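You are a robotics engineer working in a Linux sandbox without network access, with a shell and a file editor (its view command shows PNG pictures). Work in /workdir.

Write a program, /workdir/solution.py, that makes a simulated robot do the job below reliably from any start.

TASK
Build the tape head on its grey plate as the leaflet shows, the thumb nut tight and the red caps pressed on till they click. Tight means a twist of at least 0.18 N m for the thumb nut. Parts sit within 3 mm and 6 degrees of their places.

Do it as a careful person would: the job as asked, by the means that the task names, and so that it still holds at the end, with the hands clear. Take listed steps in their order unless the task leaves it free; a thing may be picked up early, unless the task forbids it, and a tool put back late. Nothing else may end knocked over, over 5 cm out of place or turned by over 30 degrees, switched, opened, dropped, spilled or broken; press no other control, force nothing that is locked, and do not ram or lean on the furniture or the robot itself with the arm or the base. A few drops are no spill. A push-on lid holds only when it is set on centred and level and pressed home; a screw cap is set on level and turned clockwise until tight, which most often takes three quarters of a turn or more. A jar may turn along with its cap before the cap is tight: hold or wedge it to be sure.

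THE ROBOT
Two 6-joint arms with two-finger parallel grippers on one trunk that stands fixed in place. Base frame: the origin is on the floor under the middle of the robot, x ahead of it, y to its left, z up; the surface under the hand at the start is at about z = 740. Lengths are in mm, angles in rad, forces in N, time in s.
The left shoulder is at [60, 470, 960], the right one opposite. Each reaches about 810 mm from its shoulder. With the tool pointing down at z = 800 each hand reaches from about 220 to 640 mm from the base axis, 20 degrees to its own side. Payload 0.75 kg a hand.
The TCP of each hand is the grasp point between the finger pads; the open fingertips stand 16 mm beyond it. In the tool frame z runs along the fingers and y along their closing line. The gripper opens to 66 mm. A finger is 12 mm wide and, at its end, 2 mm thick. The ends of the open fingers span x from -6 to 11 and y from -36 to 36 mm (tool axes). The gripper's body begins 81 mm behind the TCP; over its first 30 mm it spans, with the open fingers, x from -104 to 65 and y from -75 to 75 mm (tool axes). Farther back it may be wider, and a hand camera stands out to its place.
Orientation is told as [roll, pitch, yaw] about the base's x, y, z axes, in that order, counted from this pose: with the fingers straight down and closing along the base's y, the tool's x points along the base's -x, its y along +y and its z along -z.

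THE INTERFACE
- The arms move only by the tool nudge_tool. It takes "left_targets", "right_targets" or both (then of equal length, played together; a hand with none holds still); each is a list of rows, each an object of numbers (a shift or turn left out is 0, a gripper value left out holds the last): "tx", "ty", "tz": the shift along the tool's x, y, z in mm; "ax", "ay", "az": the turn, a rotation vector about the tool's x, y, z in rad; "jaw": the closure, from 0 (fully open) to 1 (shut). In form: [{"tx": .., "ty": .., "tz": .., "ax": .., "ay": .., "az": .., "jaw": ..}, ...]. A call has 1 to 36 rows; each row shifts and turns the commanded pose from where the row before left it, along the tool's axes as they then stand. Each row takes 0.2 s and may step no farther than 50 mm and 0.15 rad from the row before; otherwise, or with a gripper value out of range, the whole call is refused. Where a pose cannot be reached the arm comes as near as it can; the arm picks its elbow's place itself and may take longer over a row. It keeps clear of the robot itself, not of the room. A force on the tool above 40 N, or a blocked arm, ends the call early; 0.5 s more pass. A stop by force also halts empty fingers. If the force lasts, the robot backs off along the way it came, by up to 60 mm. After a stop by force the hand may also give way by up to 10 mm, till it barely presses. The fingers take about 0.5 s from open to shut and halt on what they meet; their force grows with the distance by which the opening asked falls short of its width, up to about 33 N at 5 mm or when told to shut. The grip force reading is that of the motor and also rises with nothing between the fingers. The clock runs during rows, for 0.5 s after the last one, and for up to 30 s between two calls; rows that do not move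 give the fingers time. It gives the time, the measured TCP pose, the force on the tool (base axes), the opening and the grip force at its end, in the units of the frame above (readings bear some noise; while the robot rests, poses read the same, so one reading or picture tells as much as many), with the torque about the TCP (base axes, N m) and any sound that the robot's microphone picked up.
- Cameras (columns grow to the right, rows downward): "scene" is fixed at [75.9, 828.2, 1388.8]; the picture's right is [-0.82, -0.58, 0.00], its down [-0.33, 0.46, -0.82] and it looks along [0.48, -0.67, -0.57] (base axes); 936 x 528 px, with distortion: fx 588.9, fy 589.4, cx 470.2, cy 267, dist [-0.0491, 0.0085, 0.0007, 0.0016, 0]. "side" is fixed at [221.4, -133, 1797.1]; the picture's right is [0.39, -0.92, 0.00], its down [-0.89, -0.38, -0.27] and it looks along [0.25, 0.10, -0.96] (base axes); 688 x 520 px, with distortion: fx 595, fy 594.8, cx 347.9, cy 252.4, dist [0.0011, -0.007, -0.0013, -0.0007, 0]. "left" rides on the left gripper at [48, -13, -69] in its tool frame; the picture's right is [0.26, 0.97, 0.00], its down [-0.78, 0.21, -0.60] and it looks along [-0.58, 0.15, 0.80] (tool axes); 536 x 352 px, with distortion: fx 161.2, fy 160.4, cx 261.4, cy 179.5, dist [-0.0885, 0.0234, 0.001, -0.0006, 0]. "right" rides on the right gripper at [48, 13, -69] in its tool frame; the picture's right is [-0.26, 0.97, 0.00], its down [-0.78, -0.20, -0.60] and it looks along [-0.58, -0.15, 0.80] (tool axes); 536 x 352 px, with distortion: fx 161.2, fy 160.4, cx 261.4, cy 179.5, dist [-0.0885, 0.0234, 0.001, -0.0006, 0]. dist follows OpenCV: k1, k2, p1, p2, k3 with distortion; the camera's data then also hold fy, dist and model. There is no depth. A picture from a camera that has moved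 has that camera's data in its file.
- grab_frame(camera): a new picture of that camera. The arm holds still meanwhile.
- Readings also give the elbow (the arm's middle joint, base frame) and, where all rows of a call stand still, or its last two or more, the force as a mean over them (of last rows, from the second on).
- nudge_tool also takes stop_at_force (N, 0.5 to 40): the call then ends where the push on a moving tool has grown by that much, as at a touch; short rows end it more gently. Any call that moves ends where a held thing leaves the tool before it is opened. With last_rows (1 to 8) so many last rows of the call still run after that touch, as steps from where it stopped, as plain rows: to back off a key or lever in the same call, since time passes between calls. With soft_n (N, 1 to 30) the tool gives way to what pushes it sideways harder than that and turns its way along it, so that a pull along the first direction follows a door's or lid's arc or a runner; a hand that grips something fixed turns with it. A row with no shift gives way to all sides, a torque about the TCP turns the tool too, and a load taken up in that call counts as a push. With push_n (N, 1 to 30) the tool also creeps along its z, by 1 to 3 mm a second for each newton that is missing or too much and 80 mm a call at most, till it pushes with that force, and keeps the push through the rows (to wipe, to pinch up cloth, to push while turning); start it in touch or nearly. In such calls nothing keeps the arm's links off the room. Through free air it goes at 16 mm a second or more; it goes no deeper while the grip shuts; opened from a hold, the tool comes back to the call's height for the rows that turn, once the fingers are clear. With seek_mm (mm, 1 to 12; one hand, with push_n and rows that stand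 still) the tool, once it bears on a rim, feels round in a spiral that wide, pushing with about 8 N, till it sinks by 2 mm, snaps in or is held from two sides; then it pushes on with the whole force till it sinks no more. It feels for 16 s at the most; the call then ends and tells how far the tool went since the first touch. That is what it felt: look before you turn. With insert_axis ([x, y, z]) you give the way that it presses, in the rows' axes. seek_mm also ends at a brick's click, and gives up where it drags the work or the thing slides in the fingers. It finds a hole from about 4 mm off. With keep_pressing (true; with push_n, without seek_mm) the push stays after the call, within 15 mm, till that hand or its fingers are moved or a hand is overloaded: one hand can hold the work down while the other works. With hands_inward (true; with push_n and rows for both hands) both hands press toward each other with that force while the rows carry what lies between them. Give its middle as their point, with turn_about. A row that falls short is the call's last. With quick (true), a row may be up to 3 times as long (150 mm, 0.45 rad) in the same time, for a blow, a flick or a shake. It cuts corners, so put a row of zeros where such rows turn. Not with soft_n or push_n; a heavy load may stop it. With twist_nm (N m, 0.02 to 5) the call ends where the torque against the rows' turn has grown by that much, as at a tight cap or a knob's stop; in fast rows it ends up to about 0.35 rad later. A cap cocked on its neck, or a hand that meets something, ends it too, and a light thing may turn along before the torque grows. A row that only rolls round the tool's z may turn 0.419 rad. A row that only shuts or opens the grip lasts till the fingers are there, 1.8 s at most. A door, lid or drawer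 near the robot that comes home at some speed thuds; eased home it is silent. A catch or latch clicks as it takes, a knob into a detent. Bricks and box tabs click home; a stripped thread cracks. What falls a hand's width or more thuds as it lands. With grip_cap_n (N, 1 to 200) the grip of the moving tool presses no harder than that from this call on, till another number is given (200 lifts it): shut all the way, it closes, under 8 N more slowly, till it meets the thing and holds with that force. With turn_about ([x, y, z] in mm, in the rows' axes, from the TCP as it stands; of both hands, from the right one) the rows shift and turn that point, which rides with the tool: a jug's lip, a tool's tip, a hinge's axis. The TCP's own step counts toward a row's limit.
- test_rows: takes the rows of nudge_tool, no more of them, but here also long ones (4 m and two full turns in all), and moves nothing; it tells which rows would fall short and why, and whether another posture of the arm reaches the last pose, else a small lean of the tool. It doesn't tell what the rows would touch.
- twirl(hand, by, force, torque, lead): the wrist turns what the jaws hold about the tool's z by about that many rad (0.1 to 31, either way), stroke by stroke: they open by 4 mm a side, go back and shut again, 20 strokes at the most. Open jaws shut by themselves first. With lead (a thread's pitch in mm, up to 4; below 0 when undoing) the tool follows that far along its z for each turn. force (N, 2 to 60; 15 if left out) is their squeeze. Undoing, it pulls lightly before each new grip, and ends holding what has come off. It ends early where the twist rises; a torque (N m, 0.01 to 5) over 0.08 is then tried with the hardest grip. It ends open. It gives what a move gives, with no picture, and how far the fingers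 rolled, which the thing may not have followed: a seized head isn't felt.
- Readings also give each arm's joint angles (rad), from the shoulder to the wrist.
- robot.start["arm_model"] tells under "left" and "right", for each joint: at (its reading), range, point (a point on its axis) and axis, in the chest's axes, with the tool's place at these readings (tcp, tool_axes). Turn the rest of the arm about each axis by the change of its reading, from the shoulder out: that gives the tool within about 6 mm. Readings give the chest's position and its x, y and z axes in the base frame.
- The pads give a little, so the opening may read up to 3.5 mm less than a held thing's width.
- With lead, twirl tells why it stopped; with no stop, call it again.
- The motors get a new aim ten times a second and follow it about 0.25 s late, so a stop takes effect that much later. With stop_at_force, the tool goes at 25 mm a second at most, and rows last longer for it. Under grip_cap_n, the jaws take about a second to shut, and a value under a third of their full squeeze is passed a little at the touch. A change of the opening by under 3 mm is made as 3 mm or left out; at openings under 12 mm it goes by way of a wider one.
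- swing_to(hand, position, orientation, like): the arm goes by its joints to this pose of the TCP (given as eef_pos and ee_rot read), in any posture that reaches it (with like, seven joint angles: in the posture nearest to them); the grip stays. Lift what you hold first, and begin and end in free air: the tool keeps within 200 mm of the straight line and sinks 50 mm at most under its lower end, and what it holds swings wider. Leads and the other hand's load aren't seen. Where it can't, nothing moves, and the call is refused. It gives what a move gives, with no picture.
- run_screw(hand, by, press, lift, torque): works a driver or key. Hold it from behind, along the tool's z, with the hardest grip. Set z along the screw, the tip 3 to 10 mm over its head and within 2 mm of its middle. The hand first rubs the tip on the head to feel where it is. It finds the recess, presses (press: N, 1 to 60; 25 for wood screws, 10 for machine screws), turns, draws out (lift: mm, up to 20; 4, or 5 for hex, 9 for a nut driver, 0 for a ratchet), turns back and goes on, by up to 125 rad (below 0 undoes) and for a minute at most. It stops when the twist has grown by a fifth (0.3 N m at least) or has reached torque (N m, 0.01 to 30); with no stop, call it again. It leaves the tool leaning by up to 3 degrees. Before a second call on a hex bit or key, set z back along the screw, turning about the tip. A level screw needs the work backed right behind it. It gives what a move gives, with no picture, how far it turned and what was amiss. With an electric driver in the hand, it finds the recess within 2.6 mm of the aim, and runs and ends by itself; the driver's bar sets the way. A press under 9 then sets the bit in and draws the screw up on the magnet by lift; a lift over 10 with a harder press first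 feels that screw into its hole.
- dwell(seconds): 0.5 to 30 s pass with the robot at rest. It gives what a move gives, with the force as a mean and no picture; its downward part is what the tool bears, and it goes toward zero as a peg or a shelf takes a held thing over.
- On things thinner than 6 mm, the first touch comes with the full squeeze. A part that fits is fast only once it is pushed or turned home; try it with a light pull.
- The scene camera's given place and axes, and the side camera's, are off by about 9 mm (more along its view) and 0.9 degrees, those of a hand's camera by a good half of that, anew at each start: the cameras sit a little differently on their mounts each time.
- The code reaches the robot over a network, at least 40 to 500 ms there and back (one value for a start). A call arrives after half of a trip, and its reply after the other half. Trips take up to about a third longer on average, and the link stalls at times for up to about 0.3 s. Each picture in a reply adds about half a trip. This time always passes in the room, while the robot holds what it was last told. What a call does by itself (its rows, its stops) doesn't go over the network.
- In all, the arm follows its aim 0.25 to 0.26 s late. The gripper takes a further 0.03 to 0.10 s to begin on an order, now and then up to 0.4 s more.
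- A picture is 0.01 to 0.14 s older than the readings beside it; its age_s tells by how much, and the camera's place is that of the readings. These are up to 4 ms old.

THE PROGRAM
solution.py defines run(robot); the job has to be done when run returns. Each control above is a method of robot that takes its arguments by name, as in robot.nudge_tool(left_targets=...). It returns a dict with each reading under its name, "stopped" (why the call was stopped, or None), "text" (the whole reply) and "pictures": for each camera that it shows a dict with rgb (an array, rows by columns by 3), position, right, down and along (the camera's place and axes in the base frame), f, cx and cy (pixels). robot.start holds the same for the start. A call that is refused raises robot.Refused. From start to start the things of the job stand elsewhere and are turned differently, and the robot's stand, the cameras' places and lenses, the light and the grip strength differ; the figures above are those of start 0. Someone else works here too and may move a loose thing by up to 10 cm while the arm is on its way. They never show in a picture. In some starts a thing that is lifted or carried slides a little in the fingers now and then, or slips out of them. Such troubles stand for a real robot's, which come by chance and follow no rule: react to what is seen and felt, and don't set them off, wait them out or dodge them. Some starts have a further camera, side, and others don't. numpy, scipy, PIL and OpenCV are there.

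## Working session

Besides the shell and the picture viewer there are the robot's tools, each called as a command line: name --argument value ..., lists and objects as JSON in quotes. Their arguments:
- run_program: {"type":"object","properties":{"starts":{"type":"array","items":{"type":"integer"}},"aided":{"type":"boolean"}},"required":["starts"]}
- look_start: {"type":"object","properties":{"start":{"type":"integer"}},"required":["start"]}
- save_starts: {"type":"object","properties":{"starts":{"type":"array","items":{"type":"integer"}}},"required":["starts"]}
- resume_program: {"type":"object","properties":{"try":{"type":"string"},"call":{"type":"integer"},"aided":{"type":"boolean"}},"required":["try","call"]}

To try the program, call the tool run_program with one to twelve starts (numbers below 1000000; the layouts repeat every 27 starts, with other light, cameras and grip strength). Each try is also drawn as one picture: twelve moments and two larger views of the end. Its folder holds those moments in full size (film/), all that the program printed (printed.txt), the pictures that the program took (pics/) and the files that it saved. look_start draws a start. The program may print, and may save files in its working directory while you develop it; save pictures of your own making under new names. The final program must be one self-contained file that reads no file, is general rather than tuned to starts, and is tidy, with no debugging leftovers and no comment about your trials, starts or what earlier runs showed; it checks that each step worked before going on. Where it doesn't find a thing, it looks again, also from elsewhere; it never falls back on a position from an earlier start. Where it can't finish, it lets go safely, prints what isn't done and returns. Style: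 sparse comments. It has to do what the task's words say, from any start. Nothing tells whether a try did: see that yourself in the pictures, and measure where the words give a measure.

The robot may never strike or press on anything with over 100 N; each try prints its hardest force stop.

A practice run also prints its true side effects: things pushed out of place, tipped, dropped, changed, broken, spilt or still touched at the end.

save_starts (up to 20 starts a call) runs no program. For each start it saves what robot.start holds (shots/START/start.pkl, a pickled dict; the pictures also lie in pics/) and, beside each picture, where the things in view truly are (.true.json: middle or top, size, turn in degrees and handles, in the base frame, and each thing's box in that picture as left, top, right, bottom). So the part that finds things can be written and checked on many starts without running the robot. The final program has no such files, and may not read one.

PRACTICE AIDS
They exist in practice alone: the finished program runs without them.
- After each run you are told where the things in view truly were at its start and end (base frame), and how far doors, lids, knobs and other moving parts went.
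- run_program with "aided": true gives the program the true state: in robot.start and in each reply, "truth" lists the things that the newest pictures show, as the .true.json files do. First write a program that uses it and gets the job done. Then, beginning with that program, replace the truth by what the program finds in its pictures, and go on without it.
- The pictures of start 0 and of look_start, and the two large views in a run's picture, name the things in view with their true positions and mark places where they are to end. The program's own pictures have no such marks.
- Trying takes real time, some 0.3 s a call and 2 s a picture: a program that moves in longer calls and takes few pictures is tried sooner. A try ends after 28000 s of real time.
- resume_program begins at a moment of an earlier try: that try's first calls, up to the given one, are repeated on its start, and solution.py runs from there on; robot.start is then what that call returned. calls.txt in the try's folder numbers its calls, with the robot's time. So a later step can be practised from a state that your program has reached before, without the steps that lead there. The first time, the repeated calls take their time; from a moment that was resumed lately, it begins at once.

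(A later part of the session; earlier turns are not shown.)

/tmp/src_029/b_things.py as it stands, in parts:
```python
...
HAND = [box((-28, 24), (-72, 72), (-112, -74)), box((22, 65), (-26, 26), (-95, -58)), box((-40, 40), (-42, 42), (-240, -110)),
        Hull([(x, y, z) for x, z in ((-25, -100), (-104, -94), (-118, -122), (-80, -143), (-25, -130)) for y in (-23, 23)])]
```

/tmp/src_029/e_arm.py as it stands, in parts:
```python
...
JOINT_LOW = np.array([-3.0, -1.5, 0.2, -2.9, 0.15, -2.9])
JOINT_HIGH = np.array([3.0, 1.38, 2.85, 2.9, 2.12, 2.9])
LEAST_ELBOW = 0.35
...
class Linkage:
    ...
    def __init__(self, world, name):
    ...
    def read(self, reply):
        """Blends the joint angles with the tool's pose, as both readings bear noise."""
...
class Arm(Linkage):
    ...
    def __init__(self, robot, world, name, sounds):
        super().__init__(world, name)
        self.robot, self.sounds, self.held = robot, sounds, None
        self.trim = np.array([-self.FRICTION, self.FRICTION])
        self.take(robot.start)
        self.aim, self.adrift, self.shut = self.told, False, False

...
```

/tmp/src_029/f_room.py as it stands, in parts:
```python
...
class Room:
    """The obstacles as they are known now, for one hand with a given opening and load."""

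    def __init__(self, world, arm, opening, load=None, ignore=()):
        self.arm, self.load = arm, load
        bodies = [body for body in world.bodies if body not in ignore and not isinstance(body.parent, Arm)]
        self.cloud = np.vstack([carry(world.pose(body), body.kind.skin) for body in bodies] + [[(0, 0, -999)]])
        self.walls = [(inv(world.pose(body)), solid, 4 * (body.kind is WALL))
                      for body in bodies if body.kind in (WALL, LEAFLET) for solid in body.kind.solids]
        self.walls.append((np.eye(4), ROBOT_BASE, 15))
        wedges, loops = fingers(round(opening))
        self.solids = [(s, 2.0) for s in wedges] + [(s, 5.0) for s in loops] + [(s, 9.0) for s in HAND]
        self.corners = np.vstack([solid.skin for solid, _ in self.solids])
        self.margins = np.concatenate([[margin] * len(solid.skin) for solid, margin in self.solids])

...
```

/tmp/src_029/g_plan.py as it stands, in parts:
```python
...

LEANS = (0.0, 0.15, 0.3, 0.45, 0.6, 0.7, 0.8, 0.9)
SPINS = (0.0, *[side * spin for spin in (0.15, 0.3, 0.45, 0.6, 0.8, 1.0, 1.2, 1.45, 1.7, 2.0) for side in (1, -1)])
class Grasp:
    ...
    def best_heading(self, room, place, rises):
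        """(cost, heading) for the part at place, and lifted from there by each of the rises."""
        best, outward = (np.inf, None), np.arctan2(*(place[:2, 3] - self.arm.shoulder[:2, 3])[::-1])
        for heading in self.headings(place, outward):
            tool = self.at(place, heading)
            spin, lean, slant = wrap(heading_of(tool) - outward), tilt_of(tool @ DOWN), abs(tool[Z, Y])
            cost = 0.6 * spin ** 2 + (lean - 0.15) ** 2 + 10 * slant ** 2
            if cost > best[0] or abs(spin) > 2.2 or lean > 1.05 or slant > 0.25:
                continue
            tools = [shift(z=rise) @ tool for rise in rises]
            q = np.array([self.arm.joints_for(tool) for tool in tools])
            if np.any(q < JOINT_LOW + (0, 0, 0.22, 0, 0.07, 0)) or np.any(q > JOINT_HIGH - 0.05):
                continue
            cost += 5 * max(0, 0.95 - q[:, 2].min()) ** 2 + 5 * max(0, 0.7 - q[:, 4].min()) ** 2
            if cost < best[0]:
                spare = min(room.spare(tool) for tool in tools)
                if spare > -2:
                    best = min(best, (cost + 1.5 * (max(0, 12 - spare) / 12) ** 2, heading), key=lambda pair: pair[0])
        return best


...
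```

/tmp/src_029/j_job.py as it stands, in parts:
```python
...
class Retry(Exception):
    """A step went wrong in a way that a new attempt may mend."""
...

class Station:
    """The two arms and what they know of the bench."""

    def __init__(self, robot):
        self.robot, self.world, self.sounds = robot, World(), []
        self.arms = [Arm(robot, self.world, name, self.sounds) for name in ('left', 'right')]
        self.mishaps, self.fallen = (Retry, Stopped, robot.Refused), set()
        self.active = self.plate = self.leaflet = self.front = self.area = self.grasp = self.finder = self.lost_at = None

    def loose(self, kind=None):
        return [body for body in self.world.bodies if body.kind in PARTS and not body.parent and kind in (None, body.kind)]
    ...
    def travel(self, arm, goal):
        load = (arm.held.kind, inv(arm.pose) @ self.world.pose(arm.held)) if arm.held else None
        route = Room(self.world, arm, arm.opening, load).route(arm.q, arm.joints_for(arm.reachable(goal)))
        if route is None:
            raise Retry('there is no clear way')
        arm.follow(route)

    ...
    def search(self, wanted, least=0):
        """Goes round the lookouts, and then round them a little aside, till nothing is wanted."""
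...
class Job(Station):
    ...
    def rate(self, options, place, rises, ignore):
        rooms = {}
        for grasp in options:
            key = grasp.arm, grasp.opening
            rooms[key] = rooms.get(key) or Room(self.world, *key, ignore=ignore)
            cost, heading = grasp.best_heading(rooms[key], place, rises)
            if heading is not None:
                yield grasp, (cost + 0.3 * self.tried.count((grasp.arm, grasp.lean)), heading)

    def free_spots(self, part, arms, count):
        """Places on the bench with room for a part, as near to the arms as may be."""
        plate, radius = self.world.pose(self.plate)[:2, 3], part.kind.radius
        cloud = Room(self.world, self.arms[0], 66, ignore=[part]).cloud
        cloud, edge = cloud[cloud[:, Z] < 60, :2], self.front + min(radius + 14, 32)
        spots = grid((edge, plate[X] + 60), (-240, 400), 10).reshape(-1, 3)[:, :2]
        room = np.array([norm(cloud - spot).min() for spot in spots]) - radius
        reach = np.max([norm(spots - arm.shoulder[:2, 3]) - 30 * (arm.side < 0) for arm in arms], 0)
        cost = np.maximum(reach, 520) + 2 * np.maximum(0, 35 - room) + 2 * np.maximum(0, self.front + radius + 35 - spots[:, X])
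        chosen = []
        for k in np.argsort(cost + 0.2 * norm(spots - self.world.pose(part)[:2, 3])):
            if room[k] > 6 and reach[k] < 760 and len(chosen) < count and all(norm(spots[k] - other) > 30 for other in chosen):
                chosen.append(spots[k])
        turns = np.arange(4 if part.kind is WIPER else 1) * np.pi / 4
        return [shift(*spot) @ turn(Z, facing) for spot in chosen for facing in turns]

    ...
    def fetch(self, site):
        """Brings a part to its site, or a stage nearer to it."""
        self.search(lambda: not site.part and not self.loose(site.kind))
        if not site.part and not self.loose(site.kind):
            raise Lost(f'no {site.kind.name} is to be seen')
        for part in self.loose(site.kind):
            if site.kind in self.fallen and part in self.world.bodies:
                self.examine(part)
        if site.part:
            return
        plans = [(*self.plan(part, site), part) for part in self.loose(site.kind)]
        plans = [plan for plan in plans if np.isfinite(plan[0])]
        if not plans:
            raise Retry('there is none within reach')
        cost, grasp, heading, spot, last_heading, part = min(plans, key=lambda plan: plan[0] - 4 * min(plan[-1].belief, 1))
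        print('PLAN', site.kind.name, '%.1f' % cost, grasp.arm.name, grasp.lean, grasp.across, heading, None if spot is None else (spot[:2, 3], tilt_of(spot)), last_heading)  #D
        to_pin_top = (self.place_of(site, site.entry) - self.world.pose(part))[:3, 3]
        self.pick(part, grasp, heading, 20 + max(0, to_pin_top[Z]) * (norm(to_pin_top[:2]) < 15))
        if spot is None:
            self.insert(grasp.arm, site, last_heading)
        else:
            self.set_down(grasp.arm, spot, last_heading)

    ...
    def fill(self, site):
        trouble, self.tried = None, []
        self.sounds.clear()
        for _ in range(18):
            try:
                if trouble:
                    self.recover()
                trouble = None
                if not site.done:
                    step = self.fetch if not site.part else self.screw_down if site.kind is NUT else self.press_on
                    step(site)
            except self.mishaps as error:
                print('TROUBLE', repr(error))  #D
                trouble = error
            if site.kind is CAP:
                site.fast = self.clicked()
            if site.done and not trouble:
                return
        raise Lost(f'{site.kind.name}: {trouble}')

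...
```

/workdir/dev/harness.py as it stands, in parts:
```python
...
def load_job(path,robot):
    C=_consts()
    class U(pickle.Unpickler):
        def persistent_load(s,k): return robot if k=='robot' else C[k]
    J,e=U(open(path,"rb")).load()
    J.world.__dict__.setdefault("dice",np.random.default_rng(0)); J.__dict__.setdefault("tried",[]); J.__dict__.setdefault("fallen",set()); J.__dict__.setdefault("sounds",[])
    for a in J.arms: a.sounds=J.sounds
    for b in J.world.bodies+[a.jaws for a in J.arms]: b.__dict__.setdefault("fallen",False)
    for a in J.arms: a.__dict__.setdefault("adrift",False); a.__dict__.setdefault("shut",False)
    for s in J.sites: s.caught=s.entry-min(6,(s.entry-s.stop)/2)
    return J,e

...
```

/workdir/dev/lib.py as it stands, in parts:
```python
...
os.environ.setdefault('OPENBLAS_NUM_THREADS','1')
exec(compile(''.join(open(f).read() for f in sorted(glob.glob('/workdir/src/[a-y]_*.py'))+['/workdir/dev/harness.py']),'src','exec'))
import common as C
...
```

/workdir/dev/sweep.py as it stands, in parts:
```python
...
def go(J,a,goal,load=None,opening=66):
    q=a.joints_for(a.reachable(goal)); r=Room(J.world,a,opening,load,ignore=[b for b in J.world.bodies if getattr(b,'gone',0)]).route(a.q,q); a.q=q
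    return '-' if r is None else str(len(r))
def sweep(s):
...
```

```bash
cd /workdir && python3 - <<'E'
def sub(path, old, new, n=1):
    s=open(path).read()
    assert s.count(old)==n, (path, old, s.count(old))
    open(path,'w').write(s.replace(old,new))
sub('src/e_arm.py','[3.0, 1.38, 2.85,','[3.0, 1.41, 2.85,')
G='src/g_plan.py'
sub(G,'(0.0, 0.15, 0.3, 0.45, 0.6, 0.7, 0.8, 0.9)','(0.0, 0.15, 0.3, 0.45, 0.6, 0.7, 0.75, 0.8, 0.85, 0.9)')
sub(G,'''np.any(q > JOINT_HIGH - 0.05):''','''np.any(q > JOINT_HIGH - (0.05, 0.01, 0, 0.05, 0.05, 0.05)):''')
sub(G,'''            cost += 5 * max(0, 0.95 - q[:, 2].min()) ** 2 + 5 * max(0, 0.7 - q[:, 4].min()) ** 2
''','''            strain = np.maximum(0, (6 * (q[:, 1].max() - 1.3), 0.95 - q[:, 2].min(), 0.7 - q[:, 4].min()))
            cost += 5 * strain @ strain
''')
F='src/f_room.py'
sub(F,'''    def __init__(self, world, arm, opening, load=None, ignore=()):''','''    def __init__(self, world, arm, opening, margin, load=None, ignore=()):''')
sub(F,'''[(s, 5.0) for s in loops] + [(s, 9.0) for s in HAND]''','''[(s, min(5.0, margin)) for s in loops] + [(s, margin) for s in HAND]''')
sub(F,'''np.concatenate([[margin] * len(solid.skin) for solid, margin in self.solids])''','''np.concatenate([[size] * len(solid.skin) for solid, size in self.solids])''')
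J='src/j_job.py'
sub(J,'Room(self.world, arm, arm.opening, load)','Room(self.world, arm, arm.opening, self.margin, load)')
sub(J,'Room(self.world, *key, ignore=ignore)','Room(self.world, *key, self.margin, ignore=ignore)')
sub(J,'Room(self.world, self.arms[0], 66, ignore=[part])','Room(self.world, self.arms[0], 66, self.margin, ignore=[part])')
sub(J,'''        self.mishaps, self.fallen = (Retry, Stopped, robot.Refused), set()
''','''        self.mishaps, self.fallen, self.margin = (Retry, Stopped, robot.Refused), set(), WIDE_MARGIN
''')
sub(J,'''

class Station:''','''WIDE_MARGIN, CLOSE_MARGIN = 9.0, 4.5


class Station:''')
sub(J,'''        if not plans:
            raise Retry('there is none within reach')
''','''        if not plans:
            self.margin = CLOSE_MARGIN
            self.search(lambda: False, least=2)
            raise Retry('there is none within reach')
''')
sub(J,'''        trouble, self.tried = None, []
''','''        trouble, self.tried, self.margin = None, [], WIDE_MARGIN
''')
sub('dev/harness.py','J.__dict__.setdefault("fallen",set());','J.__dict__.setdefault("fallen",set()); J.__dict__.setdefault("margin",9.0);')
sub('dev/sweep.py','Room(J.world,a,opening,load,','Room(J.world,a,opening,J.margin,load,')
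E
sed -n '/def search/,/self.look(arm, survey=True)/p' src/j_job.py; grep -n "LOOKOUTS = " -A5 src/j_job.py
```

```text
    def search(self, wanted, least=0):
        """Goes round the lookouts, and then round them a little aside, till nothing is wanted."""
        middle, lookouts = self.world.pose(self.plate)[:3, 3], LOOKOUTS
        if not least and self.lost_at is not None:
            lookouts = sorted(LOOKOUTS, key=lambda lookout: norm((middle + lookout[1])[:2] + (50, 0) - self.lost_at))
        rounds = itertools.product(((0, 0, 0), (45, 60, -20), (-30, -70, -30)), lookouts)
        for count, (aside, (side, place, heading, lean)) in enumerate(rounds):
            if count >= least and not wanted():
                return
            if count == len(LOOKOUTS) and not least:
                self.fallen.update(self.missing())
            arm = self.arms[side < 0]
            self.use(arm)
            if arm.opening < 60:
                arm.grip(66)
            try:
                self.travel(arm, stance(middle + place + np.multiply(aside, (1, side, 1)), heading, lean))
            except Retry:
                continue
            self.look(arm, survey=True)
13:LOOKOUTS = ((1, (-100, 140, 180), 0, 0), (1, (-90, 290, 170), 0, 0), (1, (50, 345, 130), 0, 0.35),
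14-            (-1, (-80, -160, 200), 0.3, 0), (-1, (-90, -340, 150), 0.2, 0), (-1, (40, -345, 130), 0.2, 0.35),
15-            (1, (-110, 0, 150), -0.2, 0))
16-WIDE_MARGIN, CLOSE_MARGIN = 9.0, 4.5
17-
18-
```

```bash
cd /workdir && ls && ls src dev && wc -l src/*
```

```text
__pycache__
dev
pics
runs
shots
solution.py
src
start0
v
dev:
agree.py
aims.py
ba.pkl
ba.py
build.sh
cal.py
common.py
crop.py
drop.py
eng.py
expA.py
expB.py
expC.py
expD.py
expE.py
expF.py
expG.py
expH.py
expN.py
expN2.py
expN3.py
expR.py
expS.py
fing.py
fing2.py
harness.py
ins.py
kin.py
lib.py
logs.py
mo.py
nut.py
rep9.py
res.sh
sum.sh
survey.py
sweep.py
t1.py
t10.py
t11.py
t12.py
t13.py
t14.py
t15.py
t16.py
t17.py
t18.py
t19.py
t2.py
t20.py
t21.py
t22.py
t23.py
t24.py
t25.py
t26.py
t27.py
t28.py
t29.py
t3.py
t30.py
t31.py
t4.py
t40.py
t41.py
t42.py
t43.py
t44.py
t45.py
t46.py
t47.py
t48.py
t49.py
t5.py
t50.py
t51.py
t52.py
t53.py
t54.py
t55.py
t56.py
t57.py
t58.py
t6.py
t7.py
t8.py
t9.py
tilt.py

src:
a_geom.py
b_things.py
c_view.py
d_world.py
e_arm.py
f_room.py
g_plan.py
h_find.py
j_job.py
z_run.py
  175 src/a_geom.py
   96 src/b_things.py
  136 src/c_view.py
  126 src/d_world.py
  240 src/e_arm.py
   70 src/f_room.py
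   63 src/g_plan.py
  174 src/h_find.py
  517 src/j_job.py
   12 src/z_run.py
 1609 total
```

```bash
cd /workdir && cat src/j_job*
```

```text
# ---------------------------------------------------------------- getting about and looking

class Retry(Exception):
    """A step went wrong in a way that a new attempt may mend."""


class Lost(Exception):
    """The job cannot go on."""


# From the plate's middle: the arm's side, the tool's place, its heading and its lean.
LOOKOUTS = ((1, (-100, 140, 180), 0, 0), (1, (-90, 290, 170), 0, 0), (1, (50, 345, 130), 0, 0.35),
            (-1, (-80, -160, 200), 0.3, 0), (-1, (-90, -340, 150), 0.2, 0), (-1, (40, -345, 130), 0.2, 0.35),
            (1, (-110, 0, 150), -0.2, 0))
WIDE_MARGIN, CLOSE_MARGIN = 9.0, 4.5


class Station:
    """The two arms and what they know of the bench."""

    def __init__(self, robot):
        self.robot, self.world, self.sounds = robot, World(), []
        self.arms = [Arm(robot, self.world, name, self.sounds) for name in ('left', 'right')]
        self.mishaps, self.fallen, self.margin = (Retry, Stopped, robot.Refused), set(), WIDE_MARGIN
        self.active = self.plate = self.leaflet = self.front = self.area = self.grasp = self.finder = self.lost_at = None

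    def loose(self, kind=None):
        return [body for body in self.world.bodies if body.kind in PARTS and not body.parent and kind in (None, body.kind)]

    def missing(self):
        return [kind for kind, count in PARTS.items() if sum(body.kind is kind for body in self.world.bodies) < count]

    def clicked(self):
        """A pop after the click means that the fit has come apart again."""
        heard = ' '.join(self.sounds)
        return max(heard.rfind('snap'), heard.rfind('click')) > heard.rfind('pop')

    def home(self, arm):
        return stance((270, 400 * arm.side, 230), 0, 0)

    def use(self, arm):
        """Only one arm is over the work at a time."""
        if self.active not in (None, arm):
            self.travel(self.active, self.home(self.active))
            if arm:
                arm.take(self.active.reply)
        self.active = arm

    def travel(self, arm, goal):
        load = (arm.held.kind, inv(arm.pose) @ self.world.pose(arm.held)) if arm.held else None
        route = Room(self.world, arm, arm.opening, self.margin, load).route(arm.q, arm.joints_for(arm.reachable(goal)))
        if route is None:
            raise Retry('there is no clear way')
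        arm.follow(route)

    def forget(self, part, fell=False):
        self.lost_at = self.world.pose(part)[:2, 3]
        print('FORGET', part.kind.name, self.lost_at, fell)  #D
        self.world.remove(part)
        if fell:
            self.fallen.add(part.kind)

    def look(self, arm, survey=False):
        """Brings the world up to date with a new picture, and returns how each body matches it."""
        world, view = self.world, arm.view()
        if arm.held:
            self.watch_load(arm, view)
        tracks = world.learn(view, arm, world.bodies)
        for part, track in tracks.items():
            part.belief = min(part.belief + track.verdict(), 2)
            if part in self.loose() and (part.belief < 0 or track.vacant > 0.7 and track.size > 10):
                self.forget(part)
        self.finder = Finder(world, arm, view)
        if survey:
            self.finder.align(self.leaflet)
        for kind in self.missing():
            if kind in self.fallen:
                self.find_fallen(kind)
        self.finder.parts(PARTS if survey else self.missing(), self.area)
        return tracks

    def find_fallen(self, kind):
        if kind is not WIPER:
            Finder(self.world, self.finder.arm, self.finder.view, fallen=True).tumbled(kind, self.area)

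    def watch_load(self, arm, view):
        """A part has slid in the fingers if its edges fit much better when it is free to."""
        world, part, slack = self.world, arm.held, self.grasp.slack(4, 0.1, 4, 3, 100)
        cover = world.cover.copy()
        cover[part.slots, part.slots] += slack ** 2
        fits = [world.fit(view, arm, [part], option)[2].get(part) for option in (None, cover)]
        print('   load', [track and (int(track.good.sum()), round(track.match, 2)) for track in fits])  #D
        if all(fits) and fits[1].good.sum() > 1.25 * fits[0].good.sum() + 4:
            print('SLID')  #D
            world.loosen(part.slots, slack)

    def find_plate(self):
        """Finds the bench's front edge, the plate, and the leaflet that stands against the wall."""
        world, (left, right) = self.world, self.arms
        for arm in self.arms:
            world.learn(View(self.robot.start['pictures'][arm.name]), arm, [arm.jaws])
        right.swing(right.joints_for(self.home(right)))
        left.swing(left.joints_for(stance((280, 130, 220), 0, 0)))
        self.active = left
        for ahead, y in itertools.product((110, 70), (130, 0, 260)):
            self.front = self.front or Finder(world, left, left.view()).front_edge()
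            self.travel(left, stance((self.front + ahead if self.front else 280, y, 220), 0, 0))
            finder = Finder(world, left, left.view())
            world.learn(finder.view, left, world.bodies)
            self.plate = self.plate or self.front and finder.plate(self.front)
            self.leaflet = self.plate and finder.leaflet(self.plate)
            if self.leaflet:
                x, y = (world.pose(self.leaflet) @ shift(155))[:2, 3]
                world.add(WALL, shift(x, y), (12, 1, 0.5, 0.05, 0.05, 15))
                self.front = finder.front_edge() or self.front
                y = world.pose(self.plate)[Y, 3]
                self.area = grid((self.front, x), (y - 490, y + 490), 3).reshape(-1, 3)
                return finder.parts(PARTS, self.area)
        raise Lost('the plate and its leaflet were not found')

    def search(self, wanted, least=0):
        """Goes round the lookouts, and then round them a little aside, till nothing is wanted."""
        middle, lookouts = self.world.pose(self.plate)[:3, 3], LOOKOUTS
        if not least and self.lost_at is not None:
            lookouts = sorted(LOOKOUTS, key=lambda lookout: norm((middle + lookout[1])[:2] + (50, 0) - self.lost_at))
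        rounds = itertools.product(((0, 0, 0), (45, 60, -20), (-30, -70, -30)), lookouts)
        for count, (aside, (side, place, heading, lean)) in enumerate(rounds):
            if count >= least and not wanted():
                return
            if count == len(LOOKOUTS) and not least:
                self.fallen.update(self.missing())
            arm = self.arms[side < 0]
            self.use(arm)
            if arm.opening < 60:
                arm.grip(66)
            try:
                self.travel(arm, stance(middle + place + np.multiply(aside, (1, side, 1)), heading, lean))
            except Retry:
                continue
            self.look(arm, survey=True)


# ---------------------------------------------------------------- the job

NO_PLAN = np.inf, None, None, None, None


class Job(Station):
    def __init__(self, robot):
        super().__init__(robot)
        self.sites, self.tried = leaflet_steps(), []

    def place_of(self, site, height=None):
        pose = self.world.pose(self.plate) @ shift(*site.at, site.seat if height is None else height)
        return pose @ turn(Z, np.pi / 2) if site.kind is WIPER else pose

    def tool_for(self, arm, place, heading):
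        """The tool's pose that brings the held part to place."""
        return place @ turn(Z, heading - self.grasp.across * np.pi / 2) @ inv(self.world.pose(arm.held)) @ arm.pose

    def find_fallen(self, kind):
        """A part may also have come to rest on the pin that it was meant for."""
        site, part = next(site for site in self.sites if not site.done), None
        if site.kind is kind and not site.part:
            part = self.finder.on_pin(kind, self.place_of(site), np.arange(0, site.entry - site.seat + 2, 2))
            print('ONPIN', part and self.world.pose(part)[:3, 3])  #D
        if not part:
            super().find_fallen(kind)
        elif self.world.pose(part)[Z, 3] < (site.stop if kind in (NUT, CAP) else site.seat) + 2.5:
            self.world.put(part, self.world.pose(part), (0.3, 0.3, 1, 3, 3, 0.05), self.plate)
            site.part = part

    # ---- planning

    def rate(self, options, place, rises, ignore):
        rooms = {}
        for grasp in options:
            key = grasp.arm, grasp.opening
            rooms[key] = rooms.get(key) or Room(self.world, *key, self.margin, ignore=ignore)
            cost, heading = grasp.best_heading(rooms[key], place, rises)
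            if heading is not None:
                yield grasp, (cost + 0.3 * self.tried.count((grasp.arm, grasp.lean)), heading)

    def free_spots(self, part, arms, count):
        """Places on the bench with room for a part, as near to the arms as may be."""
        plate, radius = self.world.pose(self.plate)[:2, 3], part.kind.radius
        cloud = Room(self.world, self.arms[0], 66, self.margin, ignore=[part]).cloud
        cloud, edge = cloud[cloud[:, Z] < 60, :2], self.front + min(radius + 14, 32)
        spots = grid((edge, plate[X] + 60), (-240, 400), 10).reshape(-1, 3)[:, :2]
        room = np.array([norm(cloud - spot).min() for spot in spots]) - radius
        reach = np.max([norm(spots - arm.shoulder[:2, 3]) - 30 * (arm.side < 0) for arm in arms], 0)
        cost = np.maximum(reach, 520) + 2 * np.maximum(0, 35 - room) + 2 * np.maximum(0, self.front + radius + 35 - spots[:, X])
        chosen = []
        for k in np.argsort(cost + 0.2 * norm(spots - self.world.pose(part)[:2, 3])):
            if room[k] > 6 and reach[k] < 760 and len(chosen) < count and all(norm(spots[k] - other) > 30 for other in chosen):
                chosen.append(spots[k])
        turns = np.arange(4 if part.kind is WIPER else 1) * np.pi / 4
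        return [shift(*spot) @ turn(Z, facing) for spot in chosen for facing in turns]

    def plan_rest(self, part, picks):
        """A plan that leaves a part on the bench: upright, else so that it falls upright, else on its side."""
        spots = self.free_spots(part, {grasp.arm for grasp in picks} or self.arms, 8)
        for tilt in 0, 0.4, 0.8, 1.75:
            places = [spot @ part.kind.resting(tilt, k * np.pi / 4) for spot in spots for k in range(8 if tilt else 1)]
            plans = [(picks[grasp][0] + cost, grasp, picks[grasp][1], place, heading)
                     for place in places for grasp, (cost, heading) in self.rate(picks, place, (0, 45), [part])]
            if plans:
                return min(plans, key=lambda plan: plan[0])
        return NO_PLAN

    def plan(self, part, site):
        """Cost, grasp and heading to pick a part up, and where to bring it: to its site or to a spot on the way."""
        kind, here = part.kind, self.world.pose(part)
        lift = site.entry - site.seat
        options = grasps(self.arms, kind, astray(here))
        picks = dict(self.rate(options, here, (0, 45), [part]))
        if astray(here):
            return self.plan_rest(part, picks)
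        fitting = [grasp for grasp in options if grasp.may_fit]
        ends = dict(self.rate(fitting, self.place_of(site), (10 * (kind is ROLL), lift / 2 + 5, lift + 20),
                              [part] + [s.part for s in self.sites if kind is ROLL]))
        plans = [(picks[grasp][0] + ends[grasp][0], grasp, picks[grasp][1], None, ends[grasp][1])
                 for grasp in picks if grasp in ends]
        if min([plan[0] for plan in plans], default=np.inf) > 3:
            for place in self.free_spots(part, {grasp.arm for grasp in (*picks, *ends)} or self.arms, 8):
                there = dict(self.rate({*picks, *ends}, place, (0, 45), [part]))
                onward = min([there[grasp][0] + ends[grasp][0] for grasp in ends if grasp in there], default=np.inf)
                plans += [(picks[grasp][0] + there[grasp][0] + onward + 1.5, grasp, picks[grasp][1], place, there[grasp][1])
                          for grasp in picks if grasp in there and np.isfinite(onward)]
        return min(plans, key=lambda plan: plan[0], default=NO_PLAN)

    # ---- handling

    def pick(self, part, grasp, heading, lift):
        arm, world = grasp.arm, self.world
        self.tried.append((arm, grasp.lean))
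        self.use(arm)

        def goal(rise):
            return shift(z=rise) @ grasp.at(world.pose(part), heading)

        def sight(doubt, least):
            world.loosen(part.slots, (doubt, doubt, 0, 0, 0, 20 * doubt * (part.kind is WIPER)))
            track = self.look(arm).get(part)
            if part in world.bodies and track and track.match < least:
                self.forget(part)
            if part not in world.bodies:
                raise Retry('it is not where it was')

        self.travel(arm, goal(45))
        arm.grip(grasp.opening)
        sight(3, 0.3)
        for rise in (20, 8):
            arm.slide(goal(rise))
        sight(0.3, 0.3)
        arm.slide(goal(3))
        arm.settle(goal(0), 0.7)
        arm.grip(0)
        if not -5 < arm.opening - grasp.width < 2.5:
            arm.grip(grasp.opening)
            self.forget(part)
            raise Retry('the fingers did not close on it')
        hold = inv(arm.pose) @ world.pose(part)
        hold = hold @ turn(Z, heading_of(inv(hold)))
        hold[Y, 3] = inv(grasp.tool)[Y, 3]
        world.put(part, arm.pose @ hold @ turn(Z, -grasp.across * np.pi / 2), grasp.slack(1.5, 0.2, 0.5, 4, 15), arm)
        arm.held, self.grasp = part, grasp
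        arm.slide(shift(z=lift) @ arm.pose, step=6)
        track = self.look(arm).get(part)
        if part.kind is NUT and track and track.match < 0.5:
            self.fallen.add(NUT)
            raise Retry('it is held askew')

    def holds(self, arm):
        return arm.held is not None and arm.opening > self.grasp.width - 7

    def release(self, arm, pose, sigmas, parent, rise):
        part, arm.held = arm.held, None
        self.world.put(part, pose, sigmas, parent)
        arm.grip(self.grasp.opening)
        arm.slide(shift(z=rise) @ arm.pose, step=8)
        return self.look(arm).get(part)

    def set_down(self, arm, place, heading):
        world, part = self.world, arm.held
        self.travel(arm, shift(z=20) @ self.tool_for(arm, place, heading))
        self.look(arm)
        for rise in (8, 3, 0, -1):
            arm.slide(shift(z=rise) @ self.tool_for(arm, place, heading), learn=rise > 0)
        self.release(arm, shift(*world.pose(part)[:2, 3]) @ turn(Z, heading_of(world.pose(part))),
                     (2, 2, 0.02, 0.05, 0.05, 30 if part.kind is WIPER else 0.05), None, 45)

    def insert(self, arm, site, heading):
        world, kind, part = self.world, site.kind, arm.held

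        def over(height, turned=0.0):
            return self.tool_for(arm, self.place_of(site, height), heading - turned)

        self.travel(arm, over(site.entry + 20))
        self.look(arm)
        for _ in range(4):
            for rise in (12, 7, 4):
                arm.slide(over(site.entry + rise), step=3)
            self.look(arm)
            arm.settle(over(site.entry + 2))
            print('aligned', world.pose(part)[:3, 3] - self.place_of(site, site.entry + 2)[:3, 3])  #D
            foot = self.lower(arm, site, over)
            world.loosen(self.plate.slots, (0.4, 0.4, 0, 0, 0, 3))
            if foot < site.caught:
                break
            print('BLOCKED')  #D
        else:
            raise Retry('it does not go on')
        if kind is CAP:
            self.press(arm)
        elif kind is NUT:
            arm.follow([arm.joints_for(arm.reachable(over(foot, turned))) for turned in np.arange(9) / 8], push=4, learn=False)
        elif foot > site.stop + 4:
            print('EARLY', foot)  #D
            arm.follow([arm.q], learn=False)
        site.part = part
        track = self.release(arm, self.place_of(site, foot if kind is NUT else None), (0.2, 0.2, 1.5, 3, 3, 0.05),
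                             self.plate, site.entry + 20 - foot)
        print('seated', world.state[part.slots], track and '%.0f %.2f' % (track.size, track.match))  #D
        if track and track.size > 10 and track.match < 0.3 or world.pose(part)[Z, 3] > site.seat + 3 + 7 * (kind is NUT):
            site.part = None
            self.forget(part, fell=True)
            raise Retry('it is not seen in its place')

    def lower(self, arm, site, over):
        """Feeds the held part down its pin, circling a little where it catches. Tells how low its foot got."""
        def foot():
            return self.world.pose(arm.held)[Z, 3]

        def lags(height):
            return foot() > max(height, site.stop) + (2.8 if foot() > site.caught else 4.5)

        heights = site.entry - np.array([1, 4, 8, 13, 19, 25, 32, 39, 46, 53, 60, 67, 74])
        for height in [*heights[heights > site.stop + 2], site.stop, site.stop - 1.5]:
            arm.slide(over(height), step=3, learn=False)
            print(height, np.r_[self.world.pose(arm.held)[:3, 3] - self.place_of(site, height)[:3, 3]], arm.force)  #D
            if lags(height):
                level = foot() - 1.5
                arm.follow([arm.joints_for(shift(*1.5 * point) @ over(level)) for point in [*circle(8), np.zeros(3)]], learn=False)
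                level = max(height, min(level - 4.5, foot() - 3))
                arm.slide(over(level), step=3, learn=False)
                print('WIGGLE')  #D
                print(height, np.r_[self.world.pose(arm.held)[:3, 3] - self.place_of(site, height)[:3, 3]], arm.force)  #D
                if lags(level):
                    break
        return foot()

    def press(self, arm):
        """Pushes down harder and harder till a click is heard, and ends with a light push."""
        for push in (6, 11, 16, 21, 26):
            if self.clicked() or arm.force[Z] > 28:
                break
            arm.follow([arm.joints_for(shift(z=-1) @ arm.pose)], push=push, learn=False)
            print('press', push, arm.pose[:3, 3], arm.force)  #D
        arm.follow([arm.q], push=7, learn=False)

    def reach_for(self, part, rises=(5, 25)):
        """Brings the handiest arm over a part, and returns that arm."""
        half = np.array([0, 0, part.kind.height / 2])
        place = shift(*carry(self.world.pose(part), half) - half)
        options = [grasp for grasp in grasps(self.arms, part.kind) if grasp.may_fit or not part.parent]
        options = dict(self.rate(options, place, rises, [part]))
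        if not options:
            raise Retry('it is out of reach')
        grasp = min(options, key=lambda option: options[option][0])
        self.use(grasp.arm)
        self.travel(grasp.arm, shift(z=rises[-1]) @ grasp.at(place, options[grasp][1]))
        return grasp.arm

    def examine(self, part):
        """How a part has fallen shows only from close by, so it is found anew from there."""
        arm = self.reach_for(part, (50,))
        arm.grip(66)
        self.forget(part)
        self.look(arm)

    def press_on(self, site):
        """Presses a cap that has not clicked yet with the tips of the shut fingers."""
        arm = self.reach_for(site.part)
        self.look(arm)
        arm.grip(0)
        for rise in (8, 4, 2, 0):
            top = carry(self.world.pose(site.part), np.array([0, 0, CAP.height + rise]))
            arm.slide(shift(*top - carry(arm.pose, FINGERTIP)) @ arm.pose, step=3, learn=rise > 2)
        self.press(arm)
        arm.slide(shift(z=25) @ arm.pose, step=8)
        arm.grip(40)
        if not self.clicked():
            raise Retry('it does not click')

    def screw_down(self, site):
        """Runs the nut down in strokes till it resists, then makes sure of the twist."""
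        arm, nut, idle = self.reach_for(site.part), site.part, [0.07]
        for _ in range(14):
            self.regrip(arm, nut, -2.3)
            try:
                arm.roll(4.6, 0.2, twist_nm=0.18)
                print('stroke', arm.twist(), arm.pose[:3, 3] - self.world.pose(nut)[:3, 3], arm.opening, arm.force)  #D
                if arm.twist() < 0.2:
                    idle.append(arm.twist())
                    continue
            except Stopped:
                self.world.loosen(self.plate.slots, (1, 1, 0, 0, 0, 8))
            self.regrip(arm, nut, min(arm.q[5], 0.8))
            twist = self.tighten(arm, np.clip(np.median(idle), 0.04, 0.1))
            site.fast = twist > NUT_TWIST + 0.03 and self.world.pose(nut)[Z, 3] < site.seat + 2
            if site.fast:
                break
        arm.grip(NUT.width + 16)
        arm.slide(shift(z=30) @ arm.pose, step=8)
        if not site.fast:
            raise Retry('it does not get tight')

    def regrip(self, arm, nut, twist):
        arm.grip(NUT.width + 16)
        arm.roll(twist - arm.q[5])
        self.world.loosen(nut.slots, (0, 0, 1, 0, 0, 0))
        self.look(arm)
        goal = stance(self.world.pose(nut)[:3, 3] + (0, 0, 15), heading_of(arm.pose), 0)
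        arm.slide(goal)
        arm.settle(goal, 0.6)
        print('regrip', arm.pose[:3, 3] - goal[:3, 3], self.world.pose(nut)[Z, 3], as_six(inv(goal) @ arm.pose)[3:], arm.q[2])  #D
        arm.grip(0)

    def tighten(self, arm, friction):
        """Turns in small steps, and returns the highest mean twist of three steps in a row."""
        twists, best, arm.adrift = [], 0, True
        for count in range(14):
            arm.roll(0.06)
            twists.append(arm.twist() - friction)
            best = max(best, sum(twists[-3:]) / 3)
            print('check %.2f %.2f' % (twists[-1], best), arm.opening)  #D
            if arm.opening < NUT.width - 4 or count > 2 and best > NUT_TWIST + 0.09 or count > 5 and best < 0.07:
                break
        return best

    def fetch(self, site):
        """Brings a part to its site, or a stage nearer to it."""
        self.search(lambda: not site.part and not self.loose(site.kind))
        if not site.part and not self.loose(site.kind):
            raise Lost(f'no {site.kind.name} is to be seen')
        for part in self.loose(site.kind):
            if site.kind in self.fallen and part in self.world.bodies:
                self.examine(part)
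        if site.part:
            return
        plans = [(*self.plan(part, site), part) for part in self.loose(site.kind)]
        plans = [plan for plan in plans if np.isfinite(plan[0])]
        if not plans:
            self.margin = CLOSE_MARGIN
            self.search(lambda: False, least=2)
            raise Retry('there is none within reach')
        cost, grasp, heading, spot, last_heading, part = min(plans, key=lambda plan: plan[0] - 4 * min(plan[-1].belief, 1))
        print('PLAN', site.kind.name, '%.1f' % cost, grasp.arm.name, grasp.lean, grasp.across, heading, None if spot is None else (spot[:2, 3], tilt_of(spot)), last_heading)  #D
        to_pin_top = (self.place_of(site, site.entry) - self.world.pose(part))[:3, 3]
        self.pick(part, grasp, heading, 20 + max(0, to_pin_top[Z]) * (norm(to_pin_top[:2]) < 15))
        if spot is None:
            self.insert(grasp.arm, site, last_heading)
        else:
            self.set_down(grasp.arm, spot, last_heading)

    def recover(self):
        """Frees the hand after a mishap. What it still holds is set down on the bench."""
        arm = self.active
        if arm.held and not self.holds(arm):
            self.forget(arm.held, fell=True)
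            arm.held = None
        if arm.shut and not arm.held:
            arm.grip(max(30, arm.opening + 16))
        self.world.loosen(self.plate.slots, (2, 2, 0, 0, 0, 12))
        if arm.pose[Z, 3] < 130:
            arm.slide(shift(z=min(80, 150 - arm.pose[Z, 3])) @ arm.pose, step=8)
        self.look(arm)
        if arm.held:
            *_, place, heading = self.plan_rest(arm.held, {self.grasp: (0, None)})
            if place is None:
                raise Retry('there is no room to set it down')
            self.set_down(arm, place, heading)

    def fill(self, site):
        trouble, self.tried, self.margin = None, [], WIDE_MARGIN
        self.sounds.clear()
        for _ in range(18):
            try:
                if trouble:
                    self.recover()
                trouble = None
                if not site.done:
                    step = self.fetch if not site.part else self.screw_down if site.kind is NUT else self.press_on
                    step(site)
            except self.mishaps as error:
                print('TROUBLE', repr(error))  #D
                trouble = error
            if site.kind is CAP:
                site.fast = self.clicked()
            if site.done and not trouble:
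                return
        raise Lost(f'{site.kind.name}: {trouble}')

    def leave(self):
        """Lets go, takes the hands clear and tells what is not done."""
        for _ in range(3):
            try:
                if self.leaflet:
                    self.recover()
                self.use(None)
                break
            except self.mishaps as trouble:
                print('Could not clear the hand:', trouble)
        undone = [site.kind.name for site in self.sites if not site.done]
        print('Not done: ' + ', '.join(undone) if undone else 'The tape head is built.')
```

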